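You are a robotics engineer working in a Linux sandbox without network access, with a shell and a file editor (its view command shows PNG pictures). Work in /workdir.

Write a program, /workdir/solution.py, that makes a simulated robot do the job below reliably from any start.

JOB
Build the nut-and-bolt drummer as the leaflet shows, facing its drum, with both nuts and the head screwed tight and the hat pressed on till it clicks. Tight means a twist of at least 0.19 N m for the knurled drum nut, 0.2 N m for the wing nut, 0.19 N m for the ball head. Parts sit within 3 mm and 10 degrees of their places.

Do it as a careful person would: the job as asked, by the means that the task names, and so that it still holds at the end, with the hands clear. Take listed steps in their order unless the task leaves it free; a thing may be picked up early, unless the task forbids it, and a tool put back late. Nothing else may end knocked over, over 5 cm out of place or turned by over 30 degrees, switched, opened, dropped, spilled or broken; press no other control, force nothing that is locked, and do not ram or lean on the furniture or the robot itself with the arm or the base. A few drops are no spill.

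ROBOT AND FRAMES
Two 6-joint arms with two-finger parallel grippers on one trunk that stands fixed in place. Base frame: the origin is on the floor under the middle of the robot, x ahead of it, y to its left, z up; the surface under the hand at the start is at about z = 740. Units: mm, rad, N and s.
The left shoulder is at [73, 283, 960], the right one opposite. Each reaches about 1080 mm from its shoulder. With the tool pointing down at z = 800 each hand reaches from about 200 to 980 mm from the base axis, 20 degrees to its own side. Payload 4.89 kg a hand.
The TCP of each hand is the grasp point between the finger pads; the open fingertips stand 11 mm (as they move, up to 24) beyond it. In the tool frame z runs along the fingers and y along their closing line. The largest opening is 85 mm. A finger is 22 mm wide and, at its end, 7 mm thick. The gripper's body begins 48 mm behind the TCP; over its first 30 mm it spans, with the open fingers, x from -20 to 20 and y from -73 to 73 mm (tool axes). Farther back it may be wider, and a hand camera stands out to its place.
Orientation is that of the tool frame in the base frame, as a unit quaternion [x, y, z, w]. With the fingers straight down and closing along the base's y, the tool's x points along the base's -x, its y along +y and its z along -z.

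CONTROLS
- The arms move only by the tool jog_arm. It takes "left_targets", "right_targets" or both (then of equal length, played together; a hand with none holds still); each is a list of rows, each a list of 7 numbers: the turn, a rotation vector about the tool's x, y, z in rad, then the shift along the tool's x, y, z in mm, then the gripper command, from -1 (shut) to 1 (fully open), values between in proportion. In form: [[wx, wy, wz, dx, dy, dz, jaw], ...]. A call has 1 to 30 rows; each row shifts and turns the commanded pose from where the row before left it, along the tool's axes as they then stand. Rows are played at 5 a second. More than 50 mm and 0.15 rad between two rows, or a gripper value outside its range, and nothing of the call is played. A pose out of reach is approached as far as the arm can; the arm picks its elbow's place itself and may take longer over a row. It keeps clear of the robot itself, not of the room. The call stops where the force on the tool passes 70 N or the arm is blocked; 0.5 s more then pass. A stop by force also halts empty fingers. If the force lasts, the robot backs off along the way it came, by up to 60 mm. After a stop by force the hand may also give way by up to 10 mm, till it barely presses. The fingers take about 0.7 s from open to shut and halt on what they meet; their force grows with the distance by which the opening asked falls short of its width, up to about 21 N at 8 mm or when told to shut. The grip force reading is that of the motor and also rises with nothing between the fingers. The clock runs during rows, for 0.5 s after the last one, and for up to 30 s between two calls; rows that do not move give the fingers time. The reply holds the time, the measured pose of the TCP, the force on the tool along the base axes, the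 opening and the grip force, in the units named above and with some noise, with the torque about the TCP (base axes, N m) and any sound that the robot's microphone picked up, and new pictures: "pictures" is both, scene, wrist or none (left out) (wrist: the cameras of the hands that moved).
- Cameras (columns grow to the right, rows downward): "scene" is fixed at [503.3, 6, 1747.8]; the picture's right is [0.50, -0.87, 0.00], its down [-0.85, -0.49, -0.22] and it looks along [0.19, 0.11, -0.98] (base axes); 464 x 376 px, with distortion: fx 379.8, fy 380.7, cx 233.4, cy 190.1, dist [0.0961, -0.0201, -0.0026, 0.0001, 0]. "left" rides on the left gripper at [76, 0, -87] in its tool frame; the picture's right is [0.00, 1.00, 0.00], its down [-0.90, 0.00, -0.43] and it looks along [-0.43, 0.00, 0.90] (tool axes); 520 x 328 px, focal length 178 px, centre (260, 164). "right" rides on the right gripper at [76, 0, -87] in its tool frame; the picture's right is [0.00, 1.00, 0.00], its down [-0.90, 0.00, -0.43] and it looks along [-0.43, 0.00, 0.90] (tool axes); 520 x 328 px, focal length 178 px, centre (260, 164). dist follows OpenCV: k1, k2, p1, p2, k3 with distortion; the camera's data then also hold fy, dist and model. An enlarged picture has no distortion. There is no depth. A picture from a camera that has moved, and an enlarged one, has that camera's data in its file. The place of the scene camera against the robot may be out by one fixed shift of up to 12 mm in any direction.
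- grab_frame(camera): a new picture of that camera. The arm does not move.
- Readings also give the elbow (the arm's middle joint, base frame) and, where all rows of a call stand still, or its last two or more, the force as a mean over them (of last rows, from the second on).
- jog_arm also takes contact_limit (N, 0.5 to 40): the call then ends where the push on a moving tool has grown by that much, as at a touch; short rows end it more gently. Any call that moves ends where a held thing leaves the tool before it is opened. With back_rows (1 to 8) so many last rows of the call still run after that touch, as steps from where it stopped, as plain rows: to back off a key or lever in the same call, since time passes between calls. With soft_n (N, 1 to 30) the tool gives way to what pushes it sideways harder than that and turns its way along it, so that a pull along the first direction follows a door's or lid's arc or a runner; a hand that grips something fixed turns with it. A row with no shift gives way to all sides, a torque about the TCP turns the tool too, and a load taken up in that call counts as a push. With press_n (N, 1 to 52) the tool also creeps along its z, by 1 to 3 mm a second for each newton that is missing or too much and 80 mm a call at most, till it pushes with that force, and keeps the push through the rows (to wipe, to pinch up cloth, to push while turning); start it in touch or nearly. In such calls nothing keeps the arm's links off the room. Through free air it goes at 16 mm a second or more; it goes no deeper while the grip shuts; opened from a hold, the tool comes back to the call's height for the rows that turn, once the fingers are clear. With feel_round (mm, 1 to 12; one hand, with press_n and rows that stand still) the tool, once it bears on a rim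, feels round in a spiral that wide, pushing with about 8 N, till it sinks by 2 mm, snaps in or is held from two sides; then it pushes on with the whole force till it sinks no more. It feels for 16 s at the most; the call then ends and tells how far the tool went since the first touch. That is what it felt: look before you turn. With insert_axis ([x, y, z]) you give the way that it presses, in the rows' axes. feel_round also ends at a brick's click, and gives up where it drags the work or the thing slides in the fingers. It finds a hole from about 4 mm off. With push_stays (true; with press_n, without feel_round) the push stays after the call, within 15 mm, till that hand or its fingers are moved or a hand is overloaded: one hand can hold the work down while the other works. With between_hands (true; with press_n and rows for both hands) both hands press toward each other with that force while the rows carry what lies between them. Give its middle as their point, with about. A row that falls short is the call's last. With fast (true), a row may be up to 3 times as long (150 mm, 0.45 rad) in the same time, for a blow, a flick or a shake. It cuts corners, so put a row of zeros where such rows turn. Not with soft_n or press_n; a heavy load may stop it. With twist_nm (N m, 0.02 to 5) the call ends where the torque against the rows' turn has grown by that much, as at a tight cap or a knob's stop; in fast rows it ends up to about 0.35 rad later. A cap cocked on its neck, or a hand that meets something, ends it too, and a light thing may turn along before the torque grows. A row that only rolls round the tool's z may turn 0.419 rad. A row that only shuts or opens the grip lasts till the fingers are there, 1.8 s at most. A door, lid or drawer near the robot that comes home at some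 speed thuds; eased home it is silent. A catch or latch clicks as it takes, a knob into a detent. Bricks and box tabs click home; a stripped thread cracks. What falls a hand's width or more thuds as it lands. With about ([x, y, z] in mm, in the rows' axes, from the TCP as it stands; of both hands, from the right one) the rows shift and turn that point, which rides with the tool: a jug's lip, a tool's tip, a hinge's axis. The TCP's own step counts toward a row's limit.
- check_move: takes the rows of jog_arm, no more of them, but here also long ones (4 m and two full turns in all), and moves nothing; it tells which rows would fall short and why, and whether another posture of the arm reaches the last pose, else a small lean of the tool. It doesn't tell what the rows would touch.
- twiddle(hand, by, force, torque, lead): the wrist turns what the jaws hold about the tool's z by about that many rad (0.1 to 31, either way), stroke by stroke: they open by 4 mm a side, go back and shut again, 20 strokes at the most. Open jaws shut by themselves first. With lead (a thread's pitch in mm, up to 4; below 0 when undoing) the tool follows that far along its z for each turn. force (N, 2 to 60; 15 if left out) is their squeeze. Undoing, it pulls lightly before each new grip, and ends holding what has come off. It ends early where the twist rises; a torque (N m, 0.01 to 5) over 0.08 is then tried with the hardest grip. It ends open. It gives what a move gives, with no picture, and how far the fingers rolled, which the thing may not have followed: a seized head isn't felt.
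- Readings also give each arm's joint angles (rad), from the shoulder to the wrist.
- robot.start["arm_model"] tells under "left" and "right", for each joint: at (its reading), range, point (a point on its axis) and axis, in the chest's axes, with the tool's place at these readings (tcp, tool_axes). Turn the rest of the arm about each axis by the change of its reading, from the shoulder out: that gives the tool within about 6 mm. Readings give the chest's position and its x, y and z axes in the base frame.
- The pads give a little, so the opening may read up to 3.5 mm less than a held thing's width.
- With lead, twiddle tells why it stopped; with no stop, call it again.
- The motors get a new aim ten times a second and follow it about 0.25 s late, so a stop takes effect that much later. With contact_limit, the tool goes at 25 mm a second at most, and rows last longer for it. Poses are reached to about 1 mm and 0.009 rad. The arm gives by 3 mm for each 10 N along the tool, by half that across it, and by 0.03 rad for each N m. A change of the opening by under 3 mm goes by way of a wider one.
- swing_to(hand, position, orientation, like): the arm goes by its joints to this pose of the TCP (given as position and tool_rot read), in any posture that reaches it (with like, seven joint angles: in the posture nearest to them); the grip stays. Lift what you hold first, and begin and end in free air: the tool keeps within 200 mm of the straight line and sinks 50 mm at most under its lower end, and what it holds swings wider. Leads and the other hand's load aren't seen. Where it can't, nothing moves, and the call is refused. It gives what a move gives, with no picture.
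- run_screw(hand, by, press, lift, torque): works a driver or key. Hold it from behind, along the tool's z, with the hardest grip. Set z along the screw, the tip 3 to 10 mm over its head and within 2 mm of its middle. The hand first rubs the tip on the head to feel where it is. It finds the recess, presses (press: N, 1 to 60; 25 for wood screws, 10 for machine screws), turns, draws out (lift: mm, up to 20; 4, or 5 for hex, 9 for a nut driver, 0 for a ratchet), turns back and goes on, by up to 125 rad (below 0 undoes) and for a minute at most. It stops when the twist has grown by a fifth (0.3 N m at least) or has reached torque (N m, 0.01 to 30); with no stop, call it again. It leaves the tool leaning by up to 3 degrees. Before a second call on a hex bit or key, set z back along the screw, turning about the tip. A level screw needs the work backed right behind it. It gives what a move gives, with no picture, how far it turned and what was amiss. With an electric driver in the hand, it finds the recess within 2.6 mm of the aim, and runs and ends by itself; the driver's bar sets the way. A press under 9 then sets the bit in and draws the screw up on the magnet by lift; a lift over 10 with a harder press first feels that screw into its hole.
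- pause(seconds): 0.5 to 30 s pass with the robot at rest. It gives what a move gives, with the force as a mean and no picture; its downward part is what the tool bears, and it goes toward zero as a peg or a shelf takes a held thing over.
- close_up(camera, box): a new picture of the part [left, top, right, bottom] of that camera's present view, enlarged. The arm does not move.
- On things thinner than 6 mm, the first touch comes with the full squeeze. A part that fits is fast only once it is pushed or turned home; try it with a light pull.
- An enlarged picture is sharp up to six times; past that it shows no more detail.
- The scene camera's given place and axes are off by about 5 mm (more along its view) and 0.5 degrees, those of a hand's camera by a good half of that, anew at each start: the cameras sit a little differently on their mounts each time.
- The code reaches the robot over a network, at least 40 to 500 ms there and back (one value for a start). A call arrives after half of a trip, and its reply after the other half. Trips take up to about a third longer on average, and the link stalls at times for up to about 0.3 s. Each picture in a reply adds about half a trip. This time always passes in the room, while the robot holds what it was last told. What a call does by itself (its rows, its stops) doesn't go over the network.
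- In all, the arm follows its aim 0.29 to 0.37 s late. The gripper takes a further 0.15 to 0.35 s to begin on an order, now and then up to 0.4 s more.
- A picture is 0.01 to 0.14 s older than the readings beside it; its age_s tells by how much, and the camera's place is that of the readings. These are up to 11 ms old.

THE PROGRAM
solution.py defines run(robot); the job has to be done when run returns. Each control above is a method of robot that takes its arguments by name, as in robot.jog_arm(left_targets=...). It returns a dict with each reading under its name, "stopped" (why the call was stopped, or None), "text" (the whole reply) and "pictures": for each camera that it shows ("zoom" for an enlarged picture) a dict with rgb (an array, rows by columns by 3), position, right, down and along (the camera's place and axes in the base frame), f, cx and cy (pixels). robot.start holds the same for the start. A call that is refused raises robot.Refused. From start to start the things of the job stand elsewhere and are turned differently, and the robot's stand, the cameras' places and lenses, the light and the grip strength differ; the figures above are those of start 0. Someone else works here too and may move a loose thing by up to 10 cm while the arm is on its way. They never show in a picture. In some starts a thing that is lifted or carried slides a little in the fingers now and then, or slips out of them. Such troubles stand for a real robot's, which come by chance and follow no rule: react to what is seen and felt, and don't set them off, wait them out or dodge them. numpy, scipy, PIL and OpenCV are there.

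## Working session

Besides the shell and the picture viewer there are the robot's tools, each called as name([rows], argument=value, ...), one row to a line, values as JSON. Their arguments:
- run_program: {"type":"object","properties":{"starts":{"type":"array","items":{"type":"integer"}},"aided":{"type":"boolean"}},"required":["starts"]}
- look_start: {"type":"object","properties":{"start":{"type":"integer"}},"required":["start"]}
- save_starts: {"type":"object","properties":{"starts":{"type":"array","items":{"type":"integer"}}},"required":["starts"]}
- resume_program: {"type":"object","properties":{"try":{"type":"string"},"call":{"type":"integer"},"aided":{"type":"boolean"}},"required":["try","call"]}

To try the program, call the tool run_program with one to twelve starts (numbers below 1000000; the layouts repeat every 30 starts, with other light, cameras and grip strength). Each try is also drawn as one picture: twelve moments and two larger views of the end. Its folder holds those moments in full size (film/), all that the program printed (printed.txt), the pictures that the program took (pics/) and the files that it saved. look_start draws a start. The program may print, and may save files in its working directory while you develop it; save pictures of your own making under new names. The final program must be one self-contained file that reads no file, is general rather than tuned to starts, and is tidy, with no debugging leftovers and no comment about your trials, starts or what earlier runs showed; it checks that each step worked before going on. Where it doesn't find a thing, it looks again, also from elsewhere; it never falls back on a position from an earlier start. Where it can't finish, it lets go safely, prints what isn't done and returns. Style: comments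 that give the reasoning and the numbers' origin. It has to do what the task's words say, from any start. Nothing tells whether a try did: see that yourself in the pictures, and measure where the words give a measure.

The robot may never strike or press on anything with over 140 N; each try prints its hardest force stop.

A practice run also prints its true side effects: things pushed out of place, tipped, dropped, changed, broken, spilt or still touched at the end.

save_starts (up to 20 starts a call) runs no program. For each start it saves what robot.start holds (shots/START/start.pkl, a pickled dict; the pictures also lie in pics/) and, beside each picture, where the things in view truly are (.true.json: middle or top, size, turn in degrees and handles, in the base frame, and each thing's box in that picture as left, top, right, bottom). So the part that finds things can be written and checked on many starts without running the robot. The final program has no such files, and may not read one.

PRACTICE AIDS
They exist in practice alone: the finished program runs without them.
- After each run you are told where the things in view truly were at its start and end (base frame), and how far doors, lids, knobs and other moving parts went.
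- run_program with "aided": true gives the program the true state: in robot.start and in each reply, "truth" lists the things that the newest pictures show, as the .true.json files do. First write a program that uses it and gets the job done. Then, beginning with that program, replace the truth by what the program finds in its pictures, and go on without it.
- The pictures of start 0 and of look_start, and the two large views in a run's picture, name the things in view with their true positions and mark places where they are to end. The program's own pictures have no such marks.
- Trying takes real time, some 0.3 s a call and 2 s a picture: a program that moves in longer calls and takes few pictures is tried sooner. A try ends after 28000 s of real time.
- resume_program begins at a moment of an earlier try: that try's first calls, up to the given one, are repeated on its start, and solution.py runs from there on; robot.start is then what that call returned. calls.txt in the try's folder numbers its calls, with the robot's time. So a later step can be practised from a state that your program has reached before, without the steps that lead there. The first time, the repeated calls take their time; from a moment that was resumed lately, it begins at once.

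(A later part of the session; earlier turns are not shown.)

```bash
cd /workdir && cat src/a_geometry.py src/b_shape.py src/c_parts.py
```

```text
import itertools
from dataclasses import dataclass
from functools import cached_property, lru_cache

import cv2
import numpy as np
from scipy.ndimage import map_coordinates
from scipy.sparse import csr_matrix
from scipy.spatial import ConvexHull
from scipy.spatial.transform import Rotation

# ----------------------------------------------------------------------------
# Rigid motions. A pose is a 4 x 4 matrix; lengths are in mm, angles in rad.
# ----------------------------------------------------------------------------

X, Y, Z = np.eye(3)
DEG = np.pi / 180


def unit(v):
    v = np.asarray(v, float)
    return v / (np.linalg.norm(v, axis=-1, keepdims=True) + 1e-12)


def dot(a, b):
    return np.einsum("...i,...i->...", a, b)


def pose(rotation=np.eye(3), position=(0, 0, 0)):
    T = np.eye(4)
    T[:3, :3], T[:3, 3] = rotation, position
    return T


def shift(v):
    return pose(position=v)


def turn(rotvec):
    return pose(cv2.Rodrigues(np.asarray(rotvec, float))[0])


def inverse(T):
    return pose(T[:3, :3].T, -T[:3, :3].T @ T[:3, 3])


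def apply(T, points):
    return np.asarray(points) @ T[:3, :3].T + T[:3, 3]


def rotvec_of(T):
    return Rotation.from_matrix(T[:3, :3]).as_rotvec()


def turn_about(point, rotvec):
    return shift(point) @ turn(rotvec) @ shift(-np.asarray(point))


def angle(a, b):
    return np.arccos(np.clip(dot(unit(a), unit(b)), -1, 1))


def square_to(v):
    """Some unit vector at right angles to v."""
    return unit(np.cross(v, X if abs(unit(v)[0]) < 0.8 else Y))


def swing(a, b):
    """The rotation vector of the shortest turn from direction a to direction b."""
    axis = np.cross(unit(a), unit(b))
    return angle(a, b) * (unit(axis) if np.linalg.norm(axis) > 1e-9 else square_to(a))


def heading(azimuth, tilt=np.pi / 2):
    """The unit vector that leans from the vertical by tilt toward azimuth."""
    return np.array([np.cos(azimuth) * np.sin(tilt), np.sin(azimuth) * np.sin(tilt), np.cos(tilt)])


def sphere_points(n):
    """n directions spread evenly (a Fibonacci spiral)."""
    k = np.arange(n) + 0.5
    return heading(k * np.pi * (3 - 5 ** 0.5), np.arccos(1 - 2 * k / n)).T


def lattice(*axes):
    return np.stack(np.meshgrid(*axes, indexing="ij"), -1).reshape(-1, len(axes))


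# ----------------------------------------------------------------------------
# Shapes: solids that know which of their edges a camera sees.
# ----------------------------------------------------------------------------

def polygon_depth(points, polygon):
    """How far 2-D points lie inside a polygon (below 0: outside)."""
    nearest = np.full(len(points), np.inf)
    inside = np.zeros(len(points), bool)
    for a, b in zip(polygon, np.roll(polygon, -1, 0)):
        d, e = points - a, b - a
        t = np.clip(d @ e / (e @ e + 1e-12), 0, 1)
        nearest = np.minimum(nearest, np.hypot(*(d - t[:, None] * e).T))
        if e[1]:
            inside ^= ((d[:, 1] < 0) != (d[:, 1] < e[1])) & (d[:, 0] < d[:, 1] * e[0] / e[1])
    return np.where(inside, nearest, -nearest)


def regular(n, across_flats):
    """A regular polygon with a flat facing +x."""
    return heading((np.arange(n) + 0.5) * 2 * np.pi / n, np.full(n, np.pi / 2))[:2].T \
        * across_flats / 2 / np.cos(np.pi / n)


def rectangle(x0, x1, y0, y1):
    return np.array([(x0, y0), (x1, y0), (x1, y1), (x0, y1)], float)


class Shape:
    """A union of simple solids, less its bores.

    Sharp edges are kept as sample points. Round surfaces are kept as rings
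    and balls, since their outline depends on where the camera is.
    """

    def __init__(self, spacing=1.0, voxel=0.5):
        self.spacing, self.voxel = spacing, voxel
        self.weight = 1.0                   # how much the edges that are added next count
        self.creases = np.zeros((0, 7))     # point, tangent, length
        self.rings = np.zeros((0, 9))       # centre, axis, radius, flare, length
        self.balls = []                     # centre, half axes, lowest z, highest z
        self.solids, self.bores = [], []    # depth functions
        self.extremes = []

    def _samples(self, length):
        n = max(1, round(self.weight * length / self.spacing))
        return (np.arange(n)[:, None] + 0.5) / n, self.weight * length / n

    @staticmethod
    def _grown(table, t, *columns):
        return np.vstack([table, np.hstack([c + 0 * t for c in columns])])

    def line(self, a, b):
        a, b = np.array(a, float), np.array(b, float)
        t, step = self._samples(np.linalg.norm(b - a))
        self.creases = self._grown(self.creases, t, a + t * (b - a), unit(b - a), step)
        return self

    def circle(self, centre, radius):
        t, step = self._samples(2 * np.pi * radius)
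        out = np.cos(2 * np.pi * t) * X + np.sin(2 * np.pi * t) * Y
        self.creases = self._grown(self.creases, t, centre + radius * out, np.cross(Z, out), step)
        return self

    def cone(self, a, b, ra, rb):
        length = np.linalg.norm(b - a)
        t, step = self._samples(np.hypot(length, rb - ra))
        self.rings = self._grown(self.rings, t, a + t * (b - a), unit(b - a),
                                 ra + t * (rb - ra), (rb - ra) / length, step)

    def lathe(self, profile, at=(0, 0)):
        """A solid turned about a vertical axis; profile lists (radius, z) from the bottom up."""
        foot = np.array([*at, 0.0])
        path = np.array([(0, profile[0][1]), *profile, (0, profile[-1][1])], float)
        for before, here, after in zip(path, path[1:], path[2:]):
            if angle(here - before, after - here) > 35 * DEG:
                self.circle(foot + here[1] * Z, here[0])
            if after[1] > here[1]:
                self.cone(foot + here[1] * Z, foot + after[1] * Z, here[0], after[0])
        section = np.vstack([path[1:-1], path[-2:0:-1] * (-1, 1)])
        self.solids.append(lambda p: polygon_depth(
            np.c_[np.hypot(*(p - foot)[:, :2].T), p[:, 2]], section))
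        self.extremes += [foot + (r, r, z) for r, z in section]
        return self

    def prism(self, polygon, z0, z1, frame=np.eye(4), bore=False):
        """A polygon drawn out along the z of frame; as a bore it is cut out instead."""
        polygon = np.array(polygon, float)
        for a, b in zip(polygon, np.roll(polygon, -1, 0)):
            low, high, low_next, high_next = apply(frame, [(*a, z0), (*a, z1), (*b, z0), (*b, z1)])
            self.line(low, low_next).line(high, high_next)
            if not bore:
                self.line(low, high)
                self.extremes += [low, high]

        def depth(p):
            p = apply(inverse(frame), p)
            along = np.minimum(p[:, 2] - z0, z1 - p[:, 2]) + (5 if bore else 0)
            return np.minimum(polygon_depth(p[:, :2], polygon), along)
        (self.bores if bore else self.solids).append(depth)
        return self

    def drill(self, diameter, z0, z1):
        """A round hole along z, right through."""
        self.bores.append(lambda p: diameter / 2 - np.hypot(p[:, 0], p[:, 1]))
        return self.circle(z0 * Z, diameter / 2).circle(z1 * Z, diameter / 2)

    def wire(self, path, radius):
        path = np.array(path, float)
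        for a, b in zip(path, path[1:]):
            self.cone(a, b, radius, radius)

            def depth(p, a=a, e=b - a):
                t = np.clip((p - a) @ e / (e @ e), 0, 1)
                return radius - np.linalg.norm(p - a - t[:, None] * e, axis=1)
            self.solids.append(depth)
        self.extremes += [path.min(0) - radius, path.max(0) + radius]
        return self

    def ball(self, centre, half_axes, z0=-np.inf, z1=np.inf):
        """A ball or an egg, cut off flat below z0 and above z1."""
        centre, half_axes = np.array(centre, float), np.ones(3) * half_axes
        self.balls.append((centre, half_axes, z0, z1))
        self.solids.append(lambda p: np.minimum(
            (1 - np.linalg.norm((p - centre) / half_axes, axis=1)) * half_axes.min(),
            np.minimum(p[:, 2] - z0, z1 - p[:, 2])))
        self.extremes += [centre - half_axes, centre + half_axes]
        return self

    def depth(self, points):
        """How far points lie inside the material."""
        depth = np.full(len(points), -np.inf)
        for solid in self.solids:
            depth = np.maximum(depth, solid(points))
        for bore in self.bores:
            depth = np.minimum(depth, -bore(points))
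        return depth

    @cached_property
    def grid(self):
        """The corner and the depths of a voxel grid with an empty border."""
        low = np.min(self.extremes, 0) - 2 * self.voxel
        axes = [np.arange(a, b + 3 * self.voxel, self.voxel)
                for a, b in zip(low, np.max(self.extremes, 0))]
        return low, self.depth(lattice(*axes)).reshape([len(a) for a in axes]).astype(np.float32)

    @cached_property
    def skin(self):
        """Points all over the surface."""
        low, depth = self.grid
        return low + self.voxel * np.argwhere((depth > -0.3 * self.voxel) & (depth < 0.7 * self.voxel))

    @cached_property
    def middle(self):
        """The middle of the bounding box."""
        return (self.skin.min(0) + self.skin.max(0)) / 2

    @cached_property
    def radius(self):
        return np.linalg.norm(self.skin - self.middle, axis=1).max()

    @cached_property
    def corners(self):
        """The corners of the convex hull."""
        return self.skin[ConvexHull(self.skin).vertices]

    def hides(self, points, eye):
        """Whether material lies between each point and the eye (all in the shape's frame)."""
        low, depth = self.grid
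        size = np.array(depth.shape)
        start = ((points - low) / self.voxel + 0.5).astype(np.float32)
        way = (unit(eye - points) + 1e-6).astype(np.float32)
        # Only the stretch of each ray inside the grid is walked.
        a, b = (0.1 - start) / way, (size.astype(np.float32) - 0.1 - start) / way
        enter, leave = np.maximum(np.minimum(a, b).max(1), 0), np.maximum(a, b).min(1)
        crosses = enter < leave
        steps = np.linspace(0, 1, 48, dtype=np.float32) ** 1.4
        t = enter[crosses, None] + (leave - enter)[crosses, None] * steps
        i, j, k = ((start[crosses, c, None] + way[crosses, c, None] * t).astype(np.int32)
                   for c in range(3))
        hidden = np.zeros(len(points), bool)
        # A ray that only grazes the surface, as at an outline, is not stopped.
        hidden[crosses] = depth.take((i * size[1] + j) * size[2] + k, mode="clip").max(1) \
            > 0.75 * self.voxel
        return hidden

    def all_edges(self, eye):
        """Rows of (point, tangent, length) for creases and outlines, hidden ones too."""
        rows = [self.creases]
        centre, axis = self.rings[:, :3], self.rings[:, 3:6]
        radius, flare, length = self.rings[:, 6:].T
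        height = dot(eye - centre, axis)
        toward = eye - centre - height[:, None] * axis
        # A cone's outline is where its surface normal is square to the line of sight.
        cos = (radius + flare * height) / (np.linalg.norm(toward, axis=1) + 1e-9)
        toward = unit(toward)
        aside = np.cross(axis, toward) * np.sqrt(np.clip(1 - cos ** 2, 0, 1))[:, None]
        for sign in (1, -1):
            out = toward * cos[:, None] + sign * aside
            rows.append(np.c_[centre + radius[:, None] * out, unit(axis + flare[:, None] * out),
                              length][abs(cos) < 1])
        for centre, half_axes, z0, z1 in self.balls:
            e = (eye - centre) / half_axes
            t, step = self._samples(2 * np.pi * half_axes.mean())
            u = square_to(e)
            v = np.cross(unit(e), u)
            cos, sin = np.cos(2 * np.pi * t), np.sin(2 * np.pi * t)
            p = centre + half_axes * (e / (e @ e) + (cos * u + sin * v) * np.sqrt(1 - 1 / (e @ e)))
            rows.append(np.c_[p, unit(half_axes * (cos * v - sin * u)), step + 0 * t]
                        [(p[:, 2] > z0) & (p[:, 2] < z1)])
        return np.vstack(rows)

    def edges(self, eye):
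        """The rows of the edges that the eye sees."""
        rows = self.all_edges(eye)
        rows = rows[~self.hides(rows[:, :3], eye)]
        # An edge just round the corner lies too shallow for the voxels; interpolation finds it.
        low, depth = self.grid
        ahead = rows[:, :3] + 2 * self.voxel * unit(eye - rows[:, :3])
        return rows[map_coordinates(depth, (ahead - low).T / self.voxel, order=1) < 0.1 * self.voxel]



# ----------------------------------------------------------------------------
# The kit. Sizes were measured by fitting these shapes to close-ups. Each part's
# z runs up its bore from its underside; its x is the way the drummer faces.
# ----------------------------------------------------------------------------

FIGURE, DRUM, CYMBAL = (-55.0, 106.0), (12.0, 54.0), (60.0, 87.0)   # posts: x on the base, height
PLATE, SHOULDER = 8.0, 96.4     # tops of the base plate and of the figure post's square stretch
HEAD_PEG = (FIGURE[0], 129.4)   # the hat's post, once the head is on
LEAFLET_LEAN = shift(5 * Z) @ turn(-Y * 60 * DEG)
MAT = (245.0, 600.0, 11.0)
PEGS = [(-70, 245, 9, 36), (20, 255, 9, 38), (0, 135, 5, 12), (75, 90, 3, 8),   # x, y, radius, height
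        (-70, -235, 7, 12), (15, -235, 7, 14)]


def plate(shape):
    return shape.prism(rectangle(-79.7, 79.7, -35.8, 35.8), 0, 7.6)


def base_shape():
    shape = Shape(1.0, 1.0).prism(regular(4, 7.9) + (FIGURE[0], 0), 7.6, SHOULDER)
    for (x, top), foot in ((FIGURE, SHOULDER), (DRUM, 7.6), (CYMBAL, 7.6)):
        shape.lathe([(2.95, foot), (2.95, top - 1.76), (2.0, top)], (x, 0))
    shape.weight = 0.25     # the plate's edges are rounded, so they are less exact
    return plate(shape)


def solid():
    return Shape(1.0, 0.7)


def hub():
    """The hex nut with the square hole that the legs and the arms are fixed to."""
    return solid().prism(regular(6, 21.4), 0, 12.05).prism(regular(4, 8.7), 0, 12.05, bore=True)


def leg_shape():
    shape = hub()
    for side in np.array([(1, 1, 1), (1, -1, 1)]):
        shape.wire(side * [(8, 4.57, 6.75), (29.78, 15.21, 6.5), (30.22, 17.06, -22)], 2.64)
        shape.ball(side * (34.68, 17.98, -22.89), (7.26, 4.53, 2.95))
    return shape


def arm_shape():
    shape = hub()
    for *limb, hand, tip in ([(1.9, 10, 6.9), (13.9, 24.2, -2.9), (32.8, 19.2, -8.2), (56, 17.7, -26.1)],
                             [(1.9, -10, 6.9), (12.1, -23.8, -3.2), (31.6, -19, -11), (55.1, -16.1, -29.1)]):
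        shape.wire([*limb, hand], 2.26).ball(hand, 3.8).wire([hand, tip], 1.15)
    return shape


def spring_shape():
    t = np.linspace(0, 1, 109)      # nine coils of twelve straight bits each
    helix = 8.13 * heading(18 * np.pi * t, np.pi / 2 + 0 * t).T + np.outer(1.84 + 34.4 * t, Z)
    shape = solid().wire(helix[:13], 1.84).wire(helix[-13:], 1.84)
    # The inner coils all look alike, so the ends and the outline must decide the pose.
    shape.weight = 1.5
    shape.cone(3 * Z, 35 * Z, 9.8, 9.8)
    shape.weight = 0.2
    return shape.wire(helix[12:-12], 1.84)


def wing_shape():
    shape = solid().lathe([(6.46, 0), (6.46, 9.84)]).drill(6.5, 0, 9.84)
    wing = np.array([(6, 1.0), (12.69, 6.04), (16.25, 14.05), (13.34, 18.11), (6, 10.7)])
    for side in (1, -1):
        shape.prism(wing * (side, 1), -1.31, 1.31, turn(X * np.pi / 2))
    return shape


def head_shape():
    return solid().lathe([(6.93, 0), (6.93, 6)]).circle(3.05 * Z, 6.93).circle(0 * Z, 3.15) \
        .ball(14.55 * Z, 13.43, 0, 25.5).circle(25.5 * Z, 7.77).lathe([(2.95, 22), (2.95, 30.8), (2.2, 31.4)])


def hat_shape():
    return solid().lathe([(15.98, 0), (15.98, 1.53)]).prism(regular(6, 18.18), 1.53, 8.19) \
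        .lathe([(9.5, 8.2), (8.69, 11.5), (5, 13.3), (0.5, 14)]).circle(0 * Z, 3.2)


def knurled_shape():
    shape = solid().lathe([(7.1, 0), (7.1, 5), (12.1, 5), (12.1, 13.93)]).drill(6.45, 0, 13.93)
    shape.weight = 0.4      # the ridges only show where they catch the light
    for ridge in regular(24, 24.3):
        shape.line((*ridge, 5), (*ridge, 13.93))
    return shape


def stool_shape():
    return solid().prism(regular(6, 23.8), 0, 28).drill(11.9, 0, 28)


def drum_shape():
    return solid().lathe([(20.96, 0), (20.96, 35.9), (19.3, 35.9), (19.3, 3)]).drill(7, 0, 3)


def skin_shape():
    return solid().lathe([(22, 0), (22, 3)]).drill(7, 0, 3)


def tube_shape():
    return solid().lathe([(6, 0), (6, 70)]).drill(7, 0, 70)


def cymbal_shape():
    return solid().lathe([(24, 0.5), (8, 3.4), (5.5, 4.7)]).drill(7, 3.7, 4.7)


def mat_shape():
    """The mat, from the middle of its top, with its fixed wooden pegs."""
    shape = Shape(4.0, 2.0).prism(rectangle(-MAT[0] / 2, MAT[0] / 2, -MAT[1] / 2, MAT[1] / 2), -MAT[2], 0)
    for x, y, radius, height in PEGS:
        shape.lathe([(radius, 0), (radius, height)], (x, y))
    return shape


def leaflet_shape():
    """An A3 board that leans back, from the table under the middle of its lower edge."""
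    return Shape(6.0, 4.0).prism(rectangle(0, 297, -210, 210), -1, 0, LEAFLET_LEAN)


def waist(width, z0, z1, azimuths=range(0, 180, 15), x=0.0, shaky=0.0):
    """Pinches across the bore, where the pads touch the part from z0 up to z1.

    A pinch is (frame, width, length, cost of being shaky); the frame's y is the
    closing line and its z the line of touch.
    """
    return [(shift((x, 0, (z0 + z1) / 2)) @ turn(Z * (a - 90) * DEG), width, z1 - z0, shaky) for a in azimuths]


def ends(height, diameter):
    """The pinch along the bore, for a part that lies too close beside something."""
    return [(shift(Z * height / 2) @ turn(X * np.pi / 2), height, diameter, 0.5)]


FLATS = (0, 60, 120)


@dataclass(eq=False)
class Part:
    name: str
    shape: Shape
    post: tuple
    seat: float                 # height of its underside over the mat once it is in place
    pinches: list
    fold: int = 0               # how often it looks the same in a full turn (0: round)
    yaws: tuple = tuple(range(0, 360, 15))      # the ways it may face once it is in place
    reversible: bool = False    # both ends are alike
    mouth: float = 0.0          # height of the bore's lower end over its underside
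    twist: float = 0.0          # N m that make it tight, if it is screwed on
    snaps: bool = False         # it is pressed on till it clicks

    @cached_property
    def stencils(self):
        return Stencils(self.shape, self.fold)

    @cached_property
    def cloud(self):
        """About 1500 points of its surface."""
        return self.shape.skin[::len(self.shape.skin) // 1500 + 1]

    @property
    def reach(self):
        """How far it goes down its post."""
        return self.post[1] - self.seat - self.mouth

    def middle(self, T):
        return apply(T, self.shape.middle)

    def righted(self, T):
        """The same pose, with a reversible part's higher end named its top."""
        return T @ turn_about(self.shape.middle, X * np.pi) if self.reversible and T[2, 2] < 0 else T


def kit():
    """The parts in the order of the leaflet's steps 2 to 13."""
    round_the_ball = [(shift(14.55 * Z) @ turn(Z * a * DEG) @ turn(X * 25 * DEG), 26.9, 0, 0.3) for a in range(0, 360, 30)]
    return [
        Part("copper drum", drum_shape(), DRUM, 8, waist(42, 0, 36) + ends(36, 40)),
        Part("drum skin", skin_shape(), DRUM, 44, waist(44, 0, 3), reversible=True),
        Part("knurled drum nut", knurled_shape(), DRUM, 47, waist(24.4, 5, 14) + ends(14, 14), twist=0.19),
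        Part("cymbal tube", tube_shape(), CYMBAL, 8, waist(12, 0, 70) + ends(70, 12), reversible=True),
        Part("cymbal", cymbal_shape(), CYMBAL, 75, waist(48, 0, 1), mouth=3),
        Part("wing nut", wing_shape(), CYMBAL, 80, waist(13, 0, 9.8, [90]) + waist(32.5, 14, 14, [0]),
             fold=2, twist=0.2),
        Part("long stool nut", stool_shape(), FIGURE, 8, waist(23.8, 0, 28, FLATS) + ends(28, 23)
             + waist(27.5, 0, 28, (30, 90, 150), shaky=0.5), fold=6, yaws=tuple(range(0, 360, 60)), reversible=True),
        Part("leg piece", leg_shape(), FIGURE, 36, waist(21.4, 0, 12, FLATS) + waist(24.7, 0, 12, [90]),
             fold=1, yaws=(0,)),
        Part("body spring", spring_shape(), FIGURE, 48, waist(20, 2, 36) + ends(38, 16), fold=1, reversible=True),
        Part("arm piece", arm_shape(), FIGURE, 86, waist(21.4, 0, 12, FLATS) + waist(52.9, -3, -3, [89], x=13, shaky=1),
             fold=1, yaws=(0,)),
        Part("ball head", head_shape(), FIGURE, 98, waist(26.9, 14.55, 14.55) + round_the_ball + ends(31.4, 4),
             twist=0.19),
        Part("hat", hat_shape(), HEAD_PEG, 123.5, waist(18.6, 1.5, 8.2, FLATS) + waist(32, 0, 1.5),
             fold=6, yaws=tuple(range(0, 360, 60)), snaps=True)]
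```

```bash
cd /workdir && cat src/d_vision.py src/d_z_search.py
```

```text
# ----------------------------------------------------------------------------
# Fitting shapes to pictures. The steel mirrors whatever it lies on, so its
# colour tells little; its edges, seen from several sides, fix its pose.
# ----------------------------------------------------------------------------

# Mixes relative changes of R, G and B into brightness and two colour contrasts.
# Colour counts more, because shadows change the brightness alone.
CONTRASTS = np.array([[1 / 3, 1.2, 0], [1 / 3, -1.2, 0.9], [1 / 3, 0, -0.9]], np.float32)
DARK = 20.0     # grey levels added before dividing, so that grain in the dark is no edge


class View:
    """A picture with the pose of its camera and the things known to block its sight."""

    def __init__(self, picture, correction=np.eye(4), blockers=()):
        self.rgb = np.asarray(picture["rgb"], np.float32)
        axes = np.column_stack([picture[k] for k in ("right", "down", "along")])
        self.given = pose(Rotation.from_matrix(axes).as_matrix(), picture["position"])
        self.camera = self.given @ correction
        self.f = picture["f"]
        self.centre = np.array([picture["cx"], picture["cy"]]) - 0.5    # to array indices
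        self.size = np.array(self.rgb.shape[1::-1])
        self.blockers = list(blockers)      # (shape, pose)
        self._blurred = {}

    @property
    def eye(self):
        return self.camera[:3, 3]

    def blurred(self, sigma):
        sigma = max(0.8, round(sigma * 2) / 2)
        if sigma not in self._blurred:
            self._blurred[sigma] = cv2.GaussianBlur(self.rgb, (0, 0), sigma)
        return self._blurred[sigma]

    def project(self, points):
        """Pixels and depths of points."""
        q = (points - self.eye) @ self.camera[:3, :3]
        depth = np.maximum(q[..., 2], 1e-3)
        return self.centre + self.f * q[..., :2] / depth[..., None], depth

    def ground(self, pixels, z):
        """Where the rays through pixels meet the level z."""
        rays = np.c_[(pixels - self.centre) / self.f, np.ones(len(pixels))] @ self.camera[:3, :3].T
        return self.eye + rays * ((z - self.eye[2]) / np.minimum(rays[:, 2:], -1e-3))

    def shows(self, points):
        pixels, _ = self.project(points)
        shown = ((pixels > 2) & (pixels < self.size - 3)).all(1)
        for shape, T in self.blockers:
            back = inverse(T)
            shown[shown] = ~shape.hides(apply(back, points[shown]), apply(back, self.eye))
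        return shown

    def trace(self, points, tangents, lengths):
        """For edge samples: pixel, normal in the picture, mm per pixel, length as seen."""
        pixels, depth = self.project(points)
        along = (self.project(points + 0.01 * tangents)[0] - pixels) * 100
        scale = depth / self.f
        seen = lengths * np.linalg.norm(along, axis=-1) * scale
        return pixels, unit(along)[..., ::-1] * (1, -1), scale, seen

    def outline(self, shape, T):
        """The edge points of the shape at pose T that this view shows, and their trace."""
        rows = shape.edges(apply(inverse(T), self.eye))
        points = apply(T, rows[:, :3])
        shown = self.shows(points)
        return points[shown], *self.trace(points[shown], rows[shown, 3:6] @ T[:3, :3].T, rows[shown, 6])

    def contrast(self, pixels, normals, offsets, sigma):
        """The height of the step in the picture, as a share, at offsets along the normals."""
        step = offsets[1] - offsets[0]
        wider = np.r_[offsets[0] - step, offsets, offsets[-1] + step]
        where = (pixels[:, None] + normals[:, None] * wider[:, None]).astype(np.float32)
        colours = cv2.remap(self.blurred(sigma), where, None, cv2.INTER_LINEAR,
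                            borderMode=cv2.BORDER_REPLICATE)
        slope = (colours[:, 2:] - colours[:, :-2]) / (colours.mean(1, keepdims=True) + DARK) @ CONTRASTS
        # A step blurred by s pixels has the slope 1 / (2.5 s); the lens adds about 1 pixel.
        return np.sqrt(dot(slope, slope)) * (2.5 * np.hypot(sigma, 1) / (2 * step))

    def peaks(self, pixels, normals, offsets, sigma):
        """The step heights along the normals, and the trust that an edge lies at each offset."""
        height = self.contrast(pixels, normals, offsets, sigma)
        # Sharpening leaves a faint echo beside a strong edge; that is no edge.
        peak = (height >= cv2.dilate(height, np.ones((1, 3)))) & (height > 0.5 * cv2.dilate(height, np.ones((1, 9))))
        peak[:, [0, -1]] = False
        return height, peak * height ** 2 / (height ** 2 + np.float32(0.15 ** 2))

    def nearest_edges(self, pixels, normals, reach):
        """For each sample the way (pixels) to the likeliest edge in reach, and the trust in it."""
        step = max(0.7, reach / 8)
        half = max(4, int(round(reach / step)))
        offsets = np.arange(-half, half + 1) * step
        height, trust = self.peaks(pixels, normals, offsets, min(0.8 * step, 3))
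        best = np.argmax(trust * np.exp(-0.5 * (offsets / (0.6 * half * step)) ** 2), 1).clip(1)
        row = np.arange(len(best))
        left, mid, right = (height[row, best + k] for k in (-1, 0, 1))
        between = 0.5 * (left - right) / np.minimum(left - 2 * mid + right, -1e-6)
        return offsets[best] + step * np.clip(between, -0.5, 0.5), trust[row, best]

    def across(self, pixels, normals):
        """The directions in space that move edge points along their normals in the picture."""
        return np.c_[normals, -dot(normals, pixels - self.centre) / self.f] @ self.camera[:3, :3].T

    def misfit(self, shape, T, reach):
        """Edge points, the direction and way (mm) each should move, its length and its trust."""
        points, pixels, normals, scale, seen = self.outline(shape, T)
        if not len(points):
            return points, points, seen, seen, seen
        reach = max(reach, 2.5 * scale.mean())
        way, trust = self.nearest_edges(pixels, normals, reach / scale.mean())
        way = way * scale
        return points, self.across(pixels, normals), way, seen, trust / (1 + (way / (0.3 * reach)) ** 2)


def support(shape, T, views):
    """The share of the shape's edges that the views bear out: over 0.3 if right, 0.1 by chance."""
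    seen, trust = np.hstack([view.misfit(shape, T, 0.8)[3:] for view in views])
    return seen @ trust / (seen.sum() + 10)


def moved(T, centre, twist):
    """The pose T after a turn about centre and a shift."""
    return shift(twist[3:]) @ turn_about(centre, twist[:3]) @ T


def fit(shape, T, views, reaches=(1.2, 0.9, 0.7, 0.6), prior=None):
    """Move the shape from pose T until its edges lie on the nearest ones in the views.

    Each round looks for edges within its reach (mm). A prior (pose, 6 x 6
    stiffness for turn and shift of the middle) pulls toward that pose.
    """
    damping = np.diag([0.3 * shape.radius ** 2] * 3 + [1.0] * 3) * 0.3
    for reach in reaches:
        middle = apply(T, shape.middle)
        A, b = damping.copy(), np.zeros(6)
        for view in views:
            points, across, way, seen, trust = view.misfit(shape, T, reach)
            J = np.c_[np.cross(points - middle, across), across]
            A += J.T * (seen * trust) @ J
            b += J.T * (seen * trust) @ way
        if prior is not None:
            wanted, stiffness = prior
            A += stiffness
            b += stiffness @ np.r_[rotvec_of(wanted @ inverse(T)), apply(wanted, shape.middle) - middle]
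        T = moved(T, middle, np.linalg.solve(A, b))
    return T


def stiffness(turns, shifts):
    """The prior for a pose that is known to within these turns and shifts along the base axes."""
    return np.diag(0.3 / np.r_[turns * np.ones(3), shifts * np.ones(3)] ** 2)


STANDING = stiffness(np.array([0.005, 0.005, 5]) * DEG, np.array([10, 10, 0.01]))   # it can only slide


def fit_camera(shape, T, views, correction, reaches):
    """As fit(), but the camera's seat on its mount is an unknown as well."""
    for reach in reaches:
        A, b = np.diag([2e4, 2e4, 100, .1, .1, .1] + [3e3] * 3 + [.1] * 3), np.zeros(12)    # damping
        for view in views:
            view.camera = view.given @ correction
            points, across, way, seen, trust = view.misfit(shape, T, reach)
            axes = view.camera[:3, :3]
            J = np.c_[np.cross(points - T[:3, 3], across), across,
                      -np.cross(points - view.eye, across) @ axes, -across @ axes]
            A += J.T * (seen * trust) @ J
            b += J.T * (seen * trust) @ way
        step = np.linalg.solve(A, b)
        T, correction = moved(T, T[:3, 3], step[:6]), correction @ shift(step[9:]) @ turn(step[6:9])
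    return T, correction


def shake(shape, T, views, reach):
    """Find the best pose within about reach mm of T by random trials that narrow down.

    Gleams and shadows run beside the true edges, and fit() alone would cling to them.
    """
    middle, step = apply(T, shape.middle), 0.08 * reach
    offsets = np.arange(-25, 26) * step
    rates, trusts = [], []
    for view in views:
        points, pixels, normals, scale, seen = view.outline(shape, T)
        if len(points):
            across = view.across(pixels, normals) * (scale.mean() / scale)[:, None]
            rates.append(np.c_[np.cross(points - middle, across), across])
            trusts.append(view.peaks(pixels, normals, offsets / scale.mean(), 0.6 * step / scale.mean())[1]
                          * seen[:, None].astype(np.float32))
    if not rates:
        return T
    rates, trusts = np.vstack(rates), np.vstack(trusts)
    every = len(rates) // 500 + 1
    rates, trusts = rates[::every], trusts[::every]
    # Trials are drawn so that the edges move about equally far whichever way the pose does.
    stiff = rates.T @ rates / len(rates) + 0.03 * np.diag([0.3 * shape.radius ** 2] * 3 + [1.0] * 3)
    spread = np.linalg.inv(np.linalg.cholesky(stiff))
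    random, best = np.random.default_rng(0), np.zeros((1, 6))
    starts = np.arange(len(rates), dtype=np.int32) * len(offsets)
    for size in 0.3 * reach * 0.72 ** np.arange(8):
        smooth = cv2.GaussianBlur(trusts, (0, 1), max(0.9, 0.6 * size / step))
        trials = np.vstack([best, random.choice(best, 300) + size * random.normal(size=(300, 6)) @ spread])
        cells = ((trials / step).astype(np.float32) @ rates.T.astype(np.float32) + 25.5).clip(0, 50)
        best = trials[np.argsort(-smooth.take(starts + cells.astype(np.int32)).sum(1))[:8]]
    return moved(T, middle, best[0])


SLOPES = 8      # edge directions told apart in the coarse searches


def slope_of(tangents):
    return np.rint(np.arctan2(tangents[..., 1], tangents[..., 0]) / np.pi * SLOPES).astype(int) % SLOPES


def edges_by_slope(rgb, spread):
    """For each direction (in array axes), how clearly such an edge runs within about spread pixels."""
    gx, gy = np.gradient(np.log(rgb + DARK) @ CONTRASTS, axis=(0, 1))
    strength = dot(gx, gx) + dot(gy, gy)
    maps = []
    for slope in np.arange(SLOPES) * np.pi / SLOPES:
        across = gy * np.float32(np.cos(slope)) - gx * np.float32(np.sin(slope))
        clear = (dot(across, across) / (strength + 1e-9)) ** 4 * strength / (strength + 0.05 ** 2)
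        maps.append(cv2.GaussianBlur(cv2.dilate(clear, np.ones((spread + 1,) * 2)), (0, 0), 0.4 * spread))
    # Where edges run every way, as on the spring or in print, any shape would match.
    return np.array(maps) - 0.7 * np.mean(maps, 0)


def slide(shape, T, view, reach, yaws, step=4.0):
    """Find a shape that stands as at T, but up to reach mm aside and turned by one of the yaws."""
    maps = edges_by_slope(view.blurred(0.8), 2)
    shifts = lattice(*[np.arange(-reach, reach + 1, step)] * 2, [0])
    found = []
    for yaw in yaws:
        turned = turn_about(T[:3, 3], Z * yaw) @ T
        points, _, normals, _, _ = view.outline(shape, turned)
        some = slice(None, None, len(points) // 150 + 1)
        pixels = np.rint(view.project(points[some] + shifts[:, None])[0].clip(0, view.size - 1)).astype(int)
        match = maps[slope_of(normals[some] * (1, -1)), pixels[..., 1], pixels[..., 0]].sum(1) \
            / (pixels.shape[1] + 1)
        found.append((match.max(), shift(shifts[match.argmax()]) @ turned))
    return max(found, key=lambda item: item[0])[1]


class Stencils:
    """A shape's edges from all sides and at all rolls, to find it in any pose without a guess.

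    The stencils are coarse, as they only have to bring the shape within reach of fit().
    """

    TURNS = 30      # steps in a full turn
    HALF = 14       # cells from the shape's middle to its farthest point
    SLACK = 12      # cells by which the middle may lie off the place that is searched
    POINTS = 64     # edge points in a stencil

    def __init__(self, shape, fold, distance=290):
        self.shape, self.cell = shape, shape.radius / (self.HALF - 0.6)
        self.step = 2 * np.pi / self.TURNS
        self.counts = np.array([self.TURNS // (fold or self.TURNS), self.TURNS // 2, self.TURNS])
        # Euler angles of the camera in the shape's frame: azimuth, polar angle, roll.
        self.cameras = Rotation.from_euler("ZYZ", (lattice(*map(range, self.counts)) + 0.5) * self.step)
        columns, width = [], 2 * self.HALF + 1
        for rolled in self.cameras.as_matrix().reshape(-1, self.TURNS, 3, 3):
            rows = shape.edges(shape.middle + distance * rolled[0, :, 2])
            length = np.cumsum(rows[:, 6] * np.linalg.norm(rows[:, 3:6] @ rolled[0, :, :2], axis=1))
            rows = rows[np.searchsorted(length, (np.arange(self.POINTS) + 0.5) / self.POINTS * length[-1])]
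            points, tangents = (rows[:, :3] - shape.middle) @ rolled, rows[:, 3:6] @ rolled
            cells = np.rint(points[..., :2] / (1 - points[..., 2:] / distance) / self.cell) + self.HALF
            columns.append(((slope_of(tangents) * width + cells[..., 0]) * width + cells[..., 1]).astype(np.int32))
        columns = np.concatenate(columns).ravel()
        self.matrix = csr_matrix((np.full(len(columns), 1 / self.POINTS, np.float32), columns,
                                  np.arange(0, len(columns) + 1, self.POINTS)),
                                 shape=(len(self.cameras), SLOPES * width ** 2))

    def edge_maps(self, view, frame, fine=4):
        """For each edge direction, how clearly such an edge runs near each cell of the frame's plane."""
        n = (2 * (self.HALF + self.SLACK) + 1) * fine
        ticks = (np.arange(n) - (n - 1) / 2) * self.cell / fine
        pixels, depth = view.project(apply(frame, lattice(ticks, ticks, [0])))
        patch = cv2.remap(view.blurred(0.8 * self.cell / fine * view.f / depth.mean()),
                          pixels.reshape(n, n, 2).astype(np.float32), None, cv2.INTER_LINEAR,
                          borderMode=cv2.BORDER_REPLICATE)
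        return np.array([cv2.resize(edges, (n // fine,) * 2, interpolation=cv2.INTER_AREA)
                         for edges in edges_by_slope(patch, fine)])

    def guesses(self, views, place, floors, count):
        """The likeliest poses near place, as (match, pose), no two of them alike.

        floors are the lowest and the highest level that the shape could rest on there.
        """
        offsets = lattice(*[np.arange(-self.SLACK, self.SLACK + 1.0)] * 3)
        offsets = offsets[np.linalg.norm(offsets, axis=1) <= self.SLACK]
        frames = [shift(place) @ turn(swing(Z, view.eye - place)) for view in views]
        matches, cells = [], []
        for view, frame in zip(views, frames):
            windows = np.lib.stride_tricks.sliding_window_view(
                self.edge_maps(view, frame), (2 * self.SLACK + 1,) * 2, (1, 2))
            match = self.matrix @ windows.reshape(self.matrix.shape[1], -1)
            # Each stencil in the first view stands for an orientation, and so for one in this view.
            angles = (self.cameras * Rotation.from_matrix((inverse(frames[0]) @ frame)[:3, :3])).as_euler("ZYZ")
            matches.append(match[np.ravel_multi_index((angles // self.step).astype(int).T, self.counts, "wrap")])
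            cells.append((np.rint(offsets @ frame[:3, :2]).astype(int) + self.SLACK) @ (2 * self.SLACK + 1, 1))
        hopeful = np.argsort(-sum(match.max(1) for match in matches))[:300]
        total = sum(match[hopeful][:, cell] for match, cell in zip(matches, cells)) / len(views)
        turns = frames[0][:3, :3] @ self.cameras[hopeful].inv().as_matrix()
        lowest = (turns[:, 2] @ (self.shape.corners - self.shape.middle).T).min(1)[:, None] \
            + place[2] + self.cell * offsets[:, 2]
        total -= 0.025 * (abs(lowest - lowest.clip(*floors)) - 1 - self.cell).clip(0, 4)
        found = []
        for k in np.argsort(-total.max(1)):
            T = pose(turns[k], place + self.cell * offsets[total[k].argmax()]) @ shift(-self.shape.middle)
            if not any(self.alike(T, other) for _, other in found):
                found.append((total[k].max(), T))
                if len(found) == count:
                    break
        return found

    def alike(self, a, b):
        change = inverse(a) @ b
        period = self.counts[0] * self.step
        spin = (np.arctan2(change[1, 0], change[0, 0]) + period / 2) % period - period / 2
        return max(angle(change[:3, 2], Z), abs(spin)) < 1.7 * self.step \
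            and np.linalg.norm(apply(change, self.shape.middle) - self.shape.middle) < 3 * self.cell
```

```bash
cd /workdir && cat src/e_arm.py
```

```text
# ----------------------------------------------------------------------------
# The arms.
# ----------------------------------------------------------------------------

DOWN = pose(np.diag([-1.0, 1, -1]))     # fingers down, the camera on the robot's side
OPEN = 85.0


class Trouble(Exception):
    """A step didn't work."""


class Kinematics:
    """Closed-form joint angles of one arm, in the posture that it starts in."""

    def __init__(self, model, chest):
        point, axis, tcp = np.array(model["point"]), np.array(model["axis"]), np.array(model["tcp"])
        # The right arm is the mirror image of the left one, so all is worked out for the left.
        self.mirror = np.diag([1, np.sign(point[0, 1]), 1, 1])
        self.pivot = apply(self.mirror, point[0] + chest)
        self.offset = abs((tcp - point[0]) @ axis[1])
        self.upper, self.fore = (np.linalg.norm(np.cross(point[b] - point[a], axis[1]))
                                 for a, b in ((1, 3), (3, 4)))
        self.link = abs((tcp - point[4]) @ axis[5])
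        self.tool = np.linalg.norm(np.cross(tcp - point[5], axis[5]))
        self.range = np.delete(model["range"], 2, 0) + (0.06, -0.06)
        # The elbow keeps off its stretched singularity and off the fold where the hand meets the arm.
        self.range[2] = 0.25, 2.62

    def solve(self, T):
        """The six angles and points along the wrist and forearm, or None out of reach."""
        T = self.mirror @ T @ self.mirror
        x, z = T[:3, 0], T[:3, 2]
        wrist = T[:3, 3] - self.tool * z - self.pivot
        distance = np.hypot(*wrist[:2])
        if distance < 1.5 * self.offset:
            return None
        pan = np.arctan2(wrist[1], wrist[0]) + np.arcsin(self.offset / distance)
        ahead, aside = heading(pan), heading(pan + np.pi / 2)
        link = unit(np.cross(z, aside))
        inner = wrist - self.link * link
        u, v = inner @ ahead, inner[2]
        cos = (u * u + v * v - self.upper ** 2 - self.fore ** 2) / (2 * self.upper * self.fore)
        if abs(cos) > 1 or abs(z @ aside) > 0.95:
            return None
        elbow = np.arccos(cos)
        lift = np.arctan2(u, v) - np.arctan2(self.fore * np.sin(elbow), self.upper + self.fore * cos)
        q = np.array([-pan, lift, elbow, lift + elbow - np.arctan2(-link[2], link @ ahead),
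                      np.pi / 2 + np.arcsin(z @ aside), np.arctan2(np.cross(link, x) @ z, -link @ x)])
        if (q < self.range[:, 0]).any() or (q > self.range[:, 1]).any():
            return None
        back = -(ahead * np.sin(lift + elbow) + Z * np.cos(lift + elbow))
        end = inner + self.offset * aside
        spine = [wrist + 60 * z, wrist, (wrist + inner) / 2, inner, (inner + end) / 2,
                 *(end + back * d for d in (0, 70, 140, 210))]
        return q, apply(self.mirror, np.array(spine) + self.pivot)

    def orientation(self, q):
        """The tool's orientation at the joint angles q."""
        T = turn(-Z * q[0]) @ turn(Y * (q[1] + q[2] - q[3])) @ turn(X * (q[4] - np.pi / 2)) \
            @ turn(Z * q[5]) @ DOWN
        return self.mirror @ T @ self.mirror


def fingertip(opening):
    """How far the fingertips stand beyond the TCP: they swing on 57 mm links, from 11 to 24 mm."""
    return np.sqrt(57.0 ** 2 - (opening / 2 - 5.5) ** 2) - 32.6


def finger_boxes(opening):
    """Boxes (x0, x1, y0, y1, z0, z1) round the +y finger: pad, its backing, then the linkage."""
    y, z = opening / 2, fingertip(opening)
    return [(-11, 11, y, y + 7.5, z - 38, z),
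            (-8, 8, y + 7, y + 14.5, z - 25, z - 6),
            (-8, 8, y + 7, y + 18, z - 40, z - 25),
            (-20, 20, y + 1.5, y + 15, z - 55, z - 39),
            (-14, 14, y + 7, y + 31, z - 58, z - 42),
            (-20, 20, 0, max(63, y + 31), -95, -48)]


def box_skin(box, spacing):
    axes = [np.linspace(a, b, int(np.ceil((b - a) / spacing)) + 1) for a, b in np.reshape(box, (3, 2))]
    points = lattice(*axes)
    return points[((points == box[::2]) | (points == box[1::2])).any(1)]


def both_fingers(points):
    return np.vstack([points, points * (1, -1, 1)])


# The hand behind the fingers, measured in a picture from the other hand: the round
# housing, the camera, its stalk and the small box opposite.
HOUSING = np.vstack([
    [38 * heading(a) + z * Z for a in np.arange(0, 6.2, 0.24) for z in np.arange(-80, -200, -9)],
    box_skin((61, 97, -15, 15, -112, -77), 8), box_skin((36, 65, -6, 6, -120, -98), 8),
    box_skin((-54, -29, -22, 22, -118, -76), 8)])
LINK_BALL = 55 * sphere_points(50)      # the wrist and the forearm are about 100 mm thick


@lru_cache(maxsize=None)
def finger_clouds(opening):
    """Points on the slim ends of the fingers, and on their linkage."""
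    boxes = finger_boxes(opening)
    return (both_fingers(np.vstack([box_skin(b, 2.5) for b in boxes[:3]])),
            both_fingers(np.vstack([box_skin(b, 5.5) for b in boxes[3:]])))


class Relief:
    """The height of the table and all on it, in 1 mm cells, to keep the arms clear of it."""

    CORNER, CELLS = np.array([100, -800]), (1250, 1700)

    def __init__(self, heights):
        self.heights = heights
        self._widened = {}

    @classmethod
    def level(cls, z):
        return cls(np.full(cls.CELLS, z, np.float32))

    def cells(self, points):
        row, column = ((points[..., k] + (0.5 - self.CORNER[k])).astype(int) for k in (0, 1))
        return row * self.CELLS[1] + column

    def raised(self, points):
        """A copy that reaches up to these points."""
        heights = self.heights.copy()
        np.maximum.at(heights.ravel(), self.cells(points).clip(0, heights.size - 1), points[:, 2].astype(np.float32))
        return Relief(heights)

    def height(self, points, margin=0):
        """The greatest height within margin mm of each point."""
        if margin not in self._widened:
            form = cv2.MORPH_ELLIPSE if 1 < margin < 10 else cv2.MORPH_RECT
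            self._widened[margin] = cv2.dilate(
                self.heights, cv2.getStructuringElement(form, (2 * margin + 1,) * 2))
        return self._widened[margin].take(self.cells(points), mode="clip")

    def gap(self, points, margin=0):
        return (points[:, 2] - self.height(points, margin)).min()


class Arm:
    """One arm with its gripper and its camera."""

    JOINT_STEP = 0.1 * DEG      # the joint readings at rest are all multiples of this
    CAMERA = pose(np.array([[0, 1, 0], [-0.903, 0, -0.43], [-0.43, 0, 0.903]]).T, (76, 0, -87.5))
    PICTURE = np.array([520, 328])

    def __init__(self, robot, side):
        self.robot, self.side = robot, side
        self.kinematics = Kinematics(robot.start["arm_model"][side], robot.start["chest position"])
        self.focal = robot.start["pictures"][side]["f"]
        self.correction = np.eye(4)     # from the camera's given pose to its true one
        self.aim = OPEN                 # the opening asked for
        self.load = None                # points of what is held, in the tool frame
        self.read(robot.start)

    def read(self, reply):
        def value(name):
            return np.array(reply[f"{self.side}_{name}"])
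        self.pose = pose(Rotation.from_quat(value("tool_rot")).as_matrix(), value("position"))
        self.joints = np.delete(value("joint angles"), 2)
        self.opening = float(value("opening"))
        self.force, self.torque = value("wrist_force"), value("wrist_torque")
        return reply

    def fits(self, T, relief, openings=None, spare=0, load=None):
        """Whether the arm reaches T and is clear of the relief there, with spare mm in hand."""
        if load is not None and relief.gap(apply(T, load), spare) < spare:
            return False
        # The margins grow with the distance from the fingertips, as the hand's model gets rougher.
        for opening in openings or (self.opening,):
            tips, linkage = finger_clouds(round(opening))
            if relief.gap(apply(T, tips), 1 + spare) < 0.5 + spare \
                    or relief.gap(apply(T, linkage), 3 + spare) < 2 + spare:
                return False
        if relief.gap(apply(T, HOUSING), 6 + spare) < 4 + spare:
            return False
        solution = self.kinematics.solve(T)
        return solution is not None and relief.gap((solution[1][:, None] + LINK_BALL).reshape(-1, 3), 15) > 5

    def rows(self, path):
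        jaw = float(np.clip(self.aim / OPEN * 2 - 1, -1, 1))
        steps = (inverse(a) @ b for a, b in zip([self.pose, *path], path))
        return [[*rotvec_of(step).tolist(), *step[:3, 3].tolist(), jaw] for step in steps]

    def play(self, path, rest=1, **options):
        """Follow a list of poses, then stand for some rows, since the arm lags its aim."""
        rows = self.rows([*path, *[path[-1] if len(path) else self.pose] * rest])
        for first in range(0, len(rows), 30):
            reply = self.read(self.robot.jog_arm(**{f"{self.side}_targets": rows[first:first + 30]},
                                                 **options))
            if reply["stopped"]:
                break
        return reply

    def line(self, a, b, step=45.0):
        """Poses along the straight way from a to b, within a row's limits."""
        way, rotvec = b[:3, 3] - a[:3, 3], rotvec_of(b @ inverse(a))
        n = int(max(1, np.ceil(np.linalg.norm(way) / step), np.ceil(np.linalg.norm(rotvec) / 0.14)))
        return [shift(way * k / n) @ turn_about(a[:3, 3], rotvec * k / n) @ a for k in range(1, n + 1)]

    def sweep(self, a, b):
        """As line, but turning the way the joints do, so that the wrist stays in its range."""
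        ends = [self.kinematics.solve(T) for T in (a, b)]
        if any(end is None for end in ends):
            return None
        for n in itertools.count(int(np.linalg.norm(b[:3, 3] - a[:3, 3]) / 49) + 1):
            path = [shift(a[:3, 3] + t * (b - a)[:3, 3])
                    @ self.kinematics.orientation(ends[0][0] + t * (ends[1][0] - ends[0][0]))
                    for t in np.arange(1, n) / n] + [b]
            if all(np.trace(p[:3, :3].T @ q[:3, :3]) > 1 + 2 * np.cos(0.147)
                   for p, q in zip([a, *path], path)):
                return path

    def go(self, T, step=45.0, **options):
        return self.play(self.line(self.pose, T, step), **options)

    def route(self, T, relief):
        """A clear way to T: up as far as needed, across, and down."""
        start = self.pose
        for z in min(start[2, 3], T[2, 3]) + np.arange(0, 400, 15):
            a, b = (shift(Z * max(0, z - end[2, 3])) @ end for end in (start, T))
            across = self.sweep(a, b)
            if across is None:
                continue
            checks = [p for u, v in zip([a, *across], across) for p in self.line(u, v, 16)]
            if all(self.fits(p, relief, (self.opening, max(self.opening, self.aim)), 8, self.load)
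                   for p in [a, *checks]):
                # A still row at each corner keeps the lagging arm from cutting it.
                return (self.line(start, a) + [a] if z > start[2, 3] else []) + across \
                    + ([b] + self.line(b, T, 30) if z > T[2, 3] else [])
        return None

    def travel(self, T, relief):
        for _ in range(3):
            path = self.route(T, relief)
            if path is None:
                raise Trouble(f"the {self.side} hand has no clear way")
            stopped = self.play(path)["stopped"]
            if stopped:
                raise Trouble(f"the {self.side} hand was stopped on its way: {stopped}")
            if np.linalg.norm((self.pose - T)[:3, 3]) < 5:
                return
        raise Trouble(f"the {self.side} hand falls short")

    def exact(self, T, point):
        """The pose nearest T that is a whole number of joint steps away.

        One step moves the hand by up to 1 mm; the best mix of steps brings the
        given point (tool frame) within about 0.1 mm, for a lean of 0.2 degrees.
        """
        centre = apply(self.pose, point)
        near = [self.kinematics.solve(moved(self.pose, centre, twist))
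                for twist in np.vstack([np.zeros(6), 1e-5 * np.eye(6)])]
        if any(solution is None for solution in near):
            return T
        to_steps = np.array([q - near[0][0] for q, _ in near[1:]]).T / 1e-5 / self.JOINT_STEP
        wanted = np.r_[rotvec_of(T @ inverse(self.pose)), apply(T, point) - centre]
        twists = (np.round(to_steps @ wanted) + lattice(*[range(-2, 3)] * 6)) @ np.linalg.inv(to_steps).T
        miss = np.linalg.norm((twists - wanted) * (35, 35, 20, 1, 1, 0.5), axis=1)
        return moved(self.pose, centre, twists[miss.argmin()])

    def grip(self, opening):
        self.aim = opening
        return self.play([], rest=2)

    def look(self, points=None, blockers=()):
        """A picture, enlarged as far as still shows the points."""
        if points is None:
            picture = self.robot.grab_frame(camera=self.side)["pictures"][self.side]
        else:
            q = apply(inverse(self.pose @ self.CAMERA @ self.correction), points)
            pixels = np.clip(self.PICTURE / 2 + self.focal * q[:, :2] / np.maximum(q[:, 2:], 1),
                             0, self.PICTURE)
            half = np.clip((np.ptp(pixels, axis=0) / self.PICTURE).max(), 1 / 6, 1) * self.PICTURE / 2
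            middle = np.clip((pixels.min(0) + pixels.max(0)) / 2, half, self.PICTURE - half)
            box = np.r_[middle - half, middle + half].round(2).tolist()
            picture = self.robot.close_up(camera=self.side, box=box)["pictures"]["zoom"]
        return View(picture, self.correction, [(Fingers(self.opening), self.pose), *blockers])

    def viewpoint(self, target, direction, distance, relief, yaw=None):
        """The handiest pose from which the camera sees target from about that direction."""
        now = np.arctan2(-self.pose[1, 0], -self.pose[0, 0])
        yaws = np.arange(-3, 4) * 30 * DEG if yaw is None else yaw * np.array([1, 0.8, 0.6])
        home = unit(apply(self.kinematics.mirror, self.kinematics.pivot) + 500 * Z - target)
        options = []
        # Rows 55 to 150 of the picture are well clear of the fingers and of its border.
        for rank, way in enumerate([direction, unit(direction + 0.4 * Z), unit(direction + 0.5 * home),
                                    unit(direction + 1.5 * home), unit(direction + 2 * Z), home]):
            for roll, col, row in itertools.product(yaws, (-0.6, -0.3, 0, 0.3, 0.6), (-0.6, -0.35, -0.08)):
                T = turn(Z * roll) @ DOWN
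                lean = swing(T[:3, :3] @ self.CAMERA[:3, :3] @ (col, row, 1), -way)
                T = turn(lean) @ T
                T = shift(target + distance * way - apply(T, self.CAMERA[:3, 3])) @ T
                options.append((2 * rank + np.linalg.norm(lean) + 0.5 * abs(col) + 0.5 * abs(row + 0.35)
                                + (0.3 * abs(roll - now) + 0.2 * abs(roll) if yaw is None
                                   else 2 * abs(roll - yaw)), T))
        for _, T in sorted(options, key=lambda option: option[0]):
            if self.fits(T, relief, (self.opening, max(self.opening, self.aim)), 10, self.load):
                return T
        return None


class Fingers:
    """The hand's own fingers, as something that blocks its camera's sight."""

    def __init__(self, opening):
        boxes = np.reshape(finger_boxes(opening), (-1, 3, 2)) + (-0.4, 0.4)
        self.boxes = np.vstack([boxes, boxes * np.array([1, -1, 1])[:, None]])

    def hides(self, points, eye):
        t = (self.boxes[:, None] - eye[:, None]) / (points - eye + 1e-9)[:, :, None]
        enter, leave = t.min(3).max(2), t.max(3).min(2)
        return ((enter < leave) & (enter < 1) & (leave > 0)).any(0)
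```

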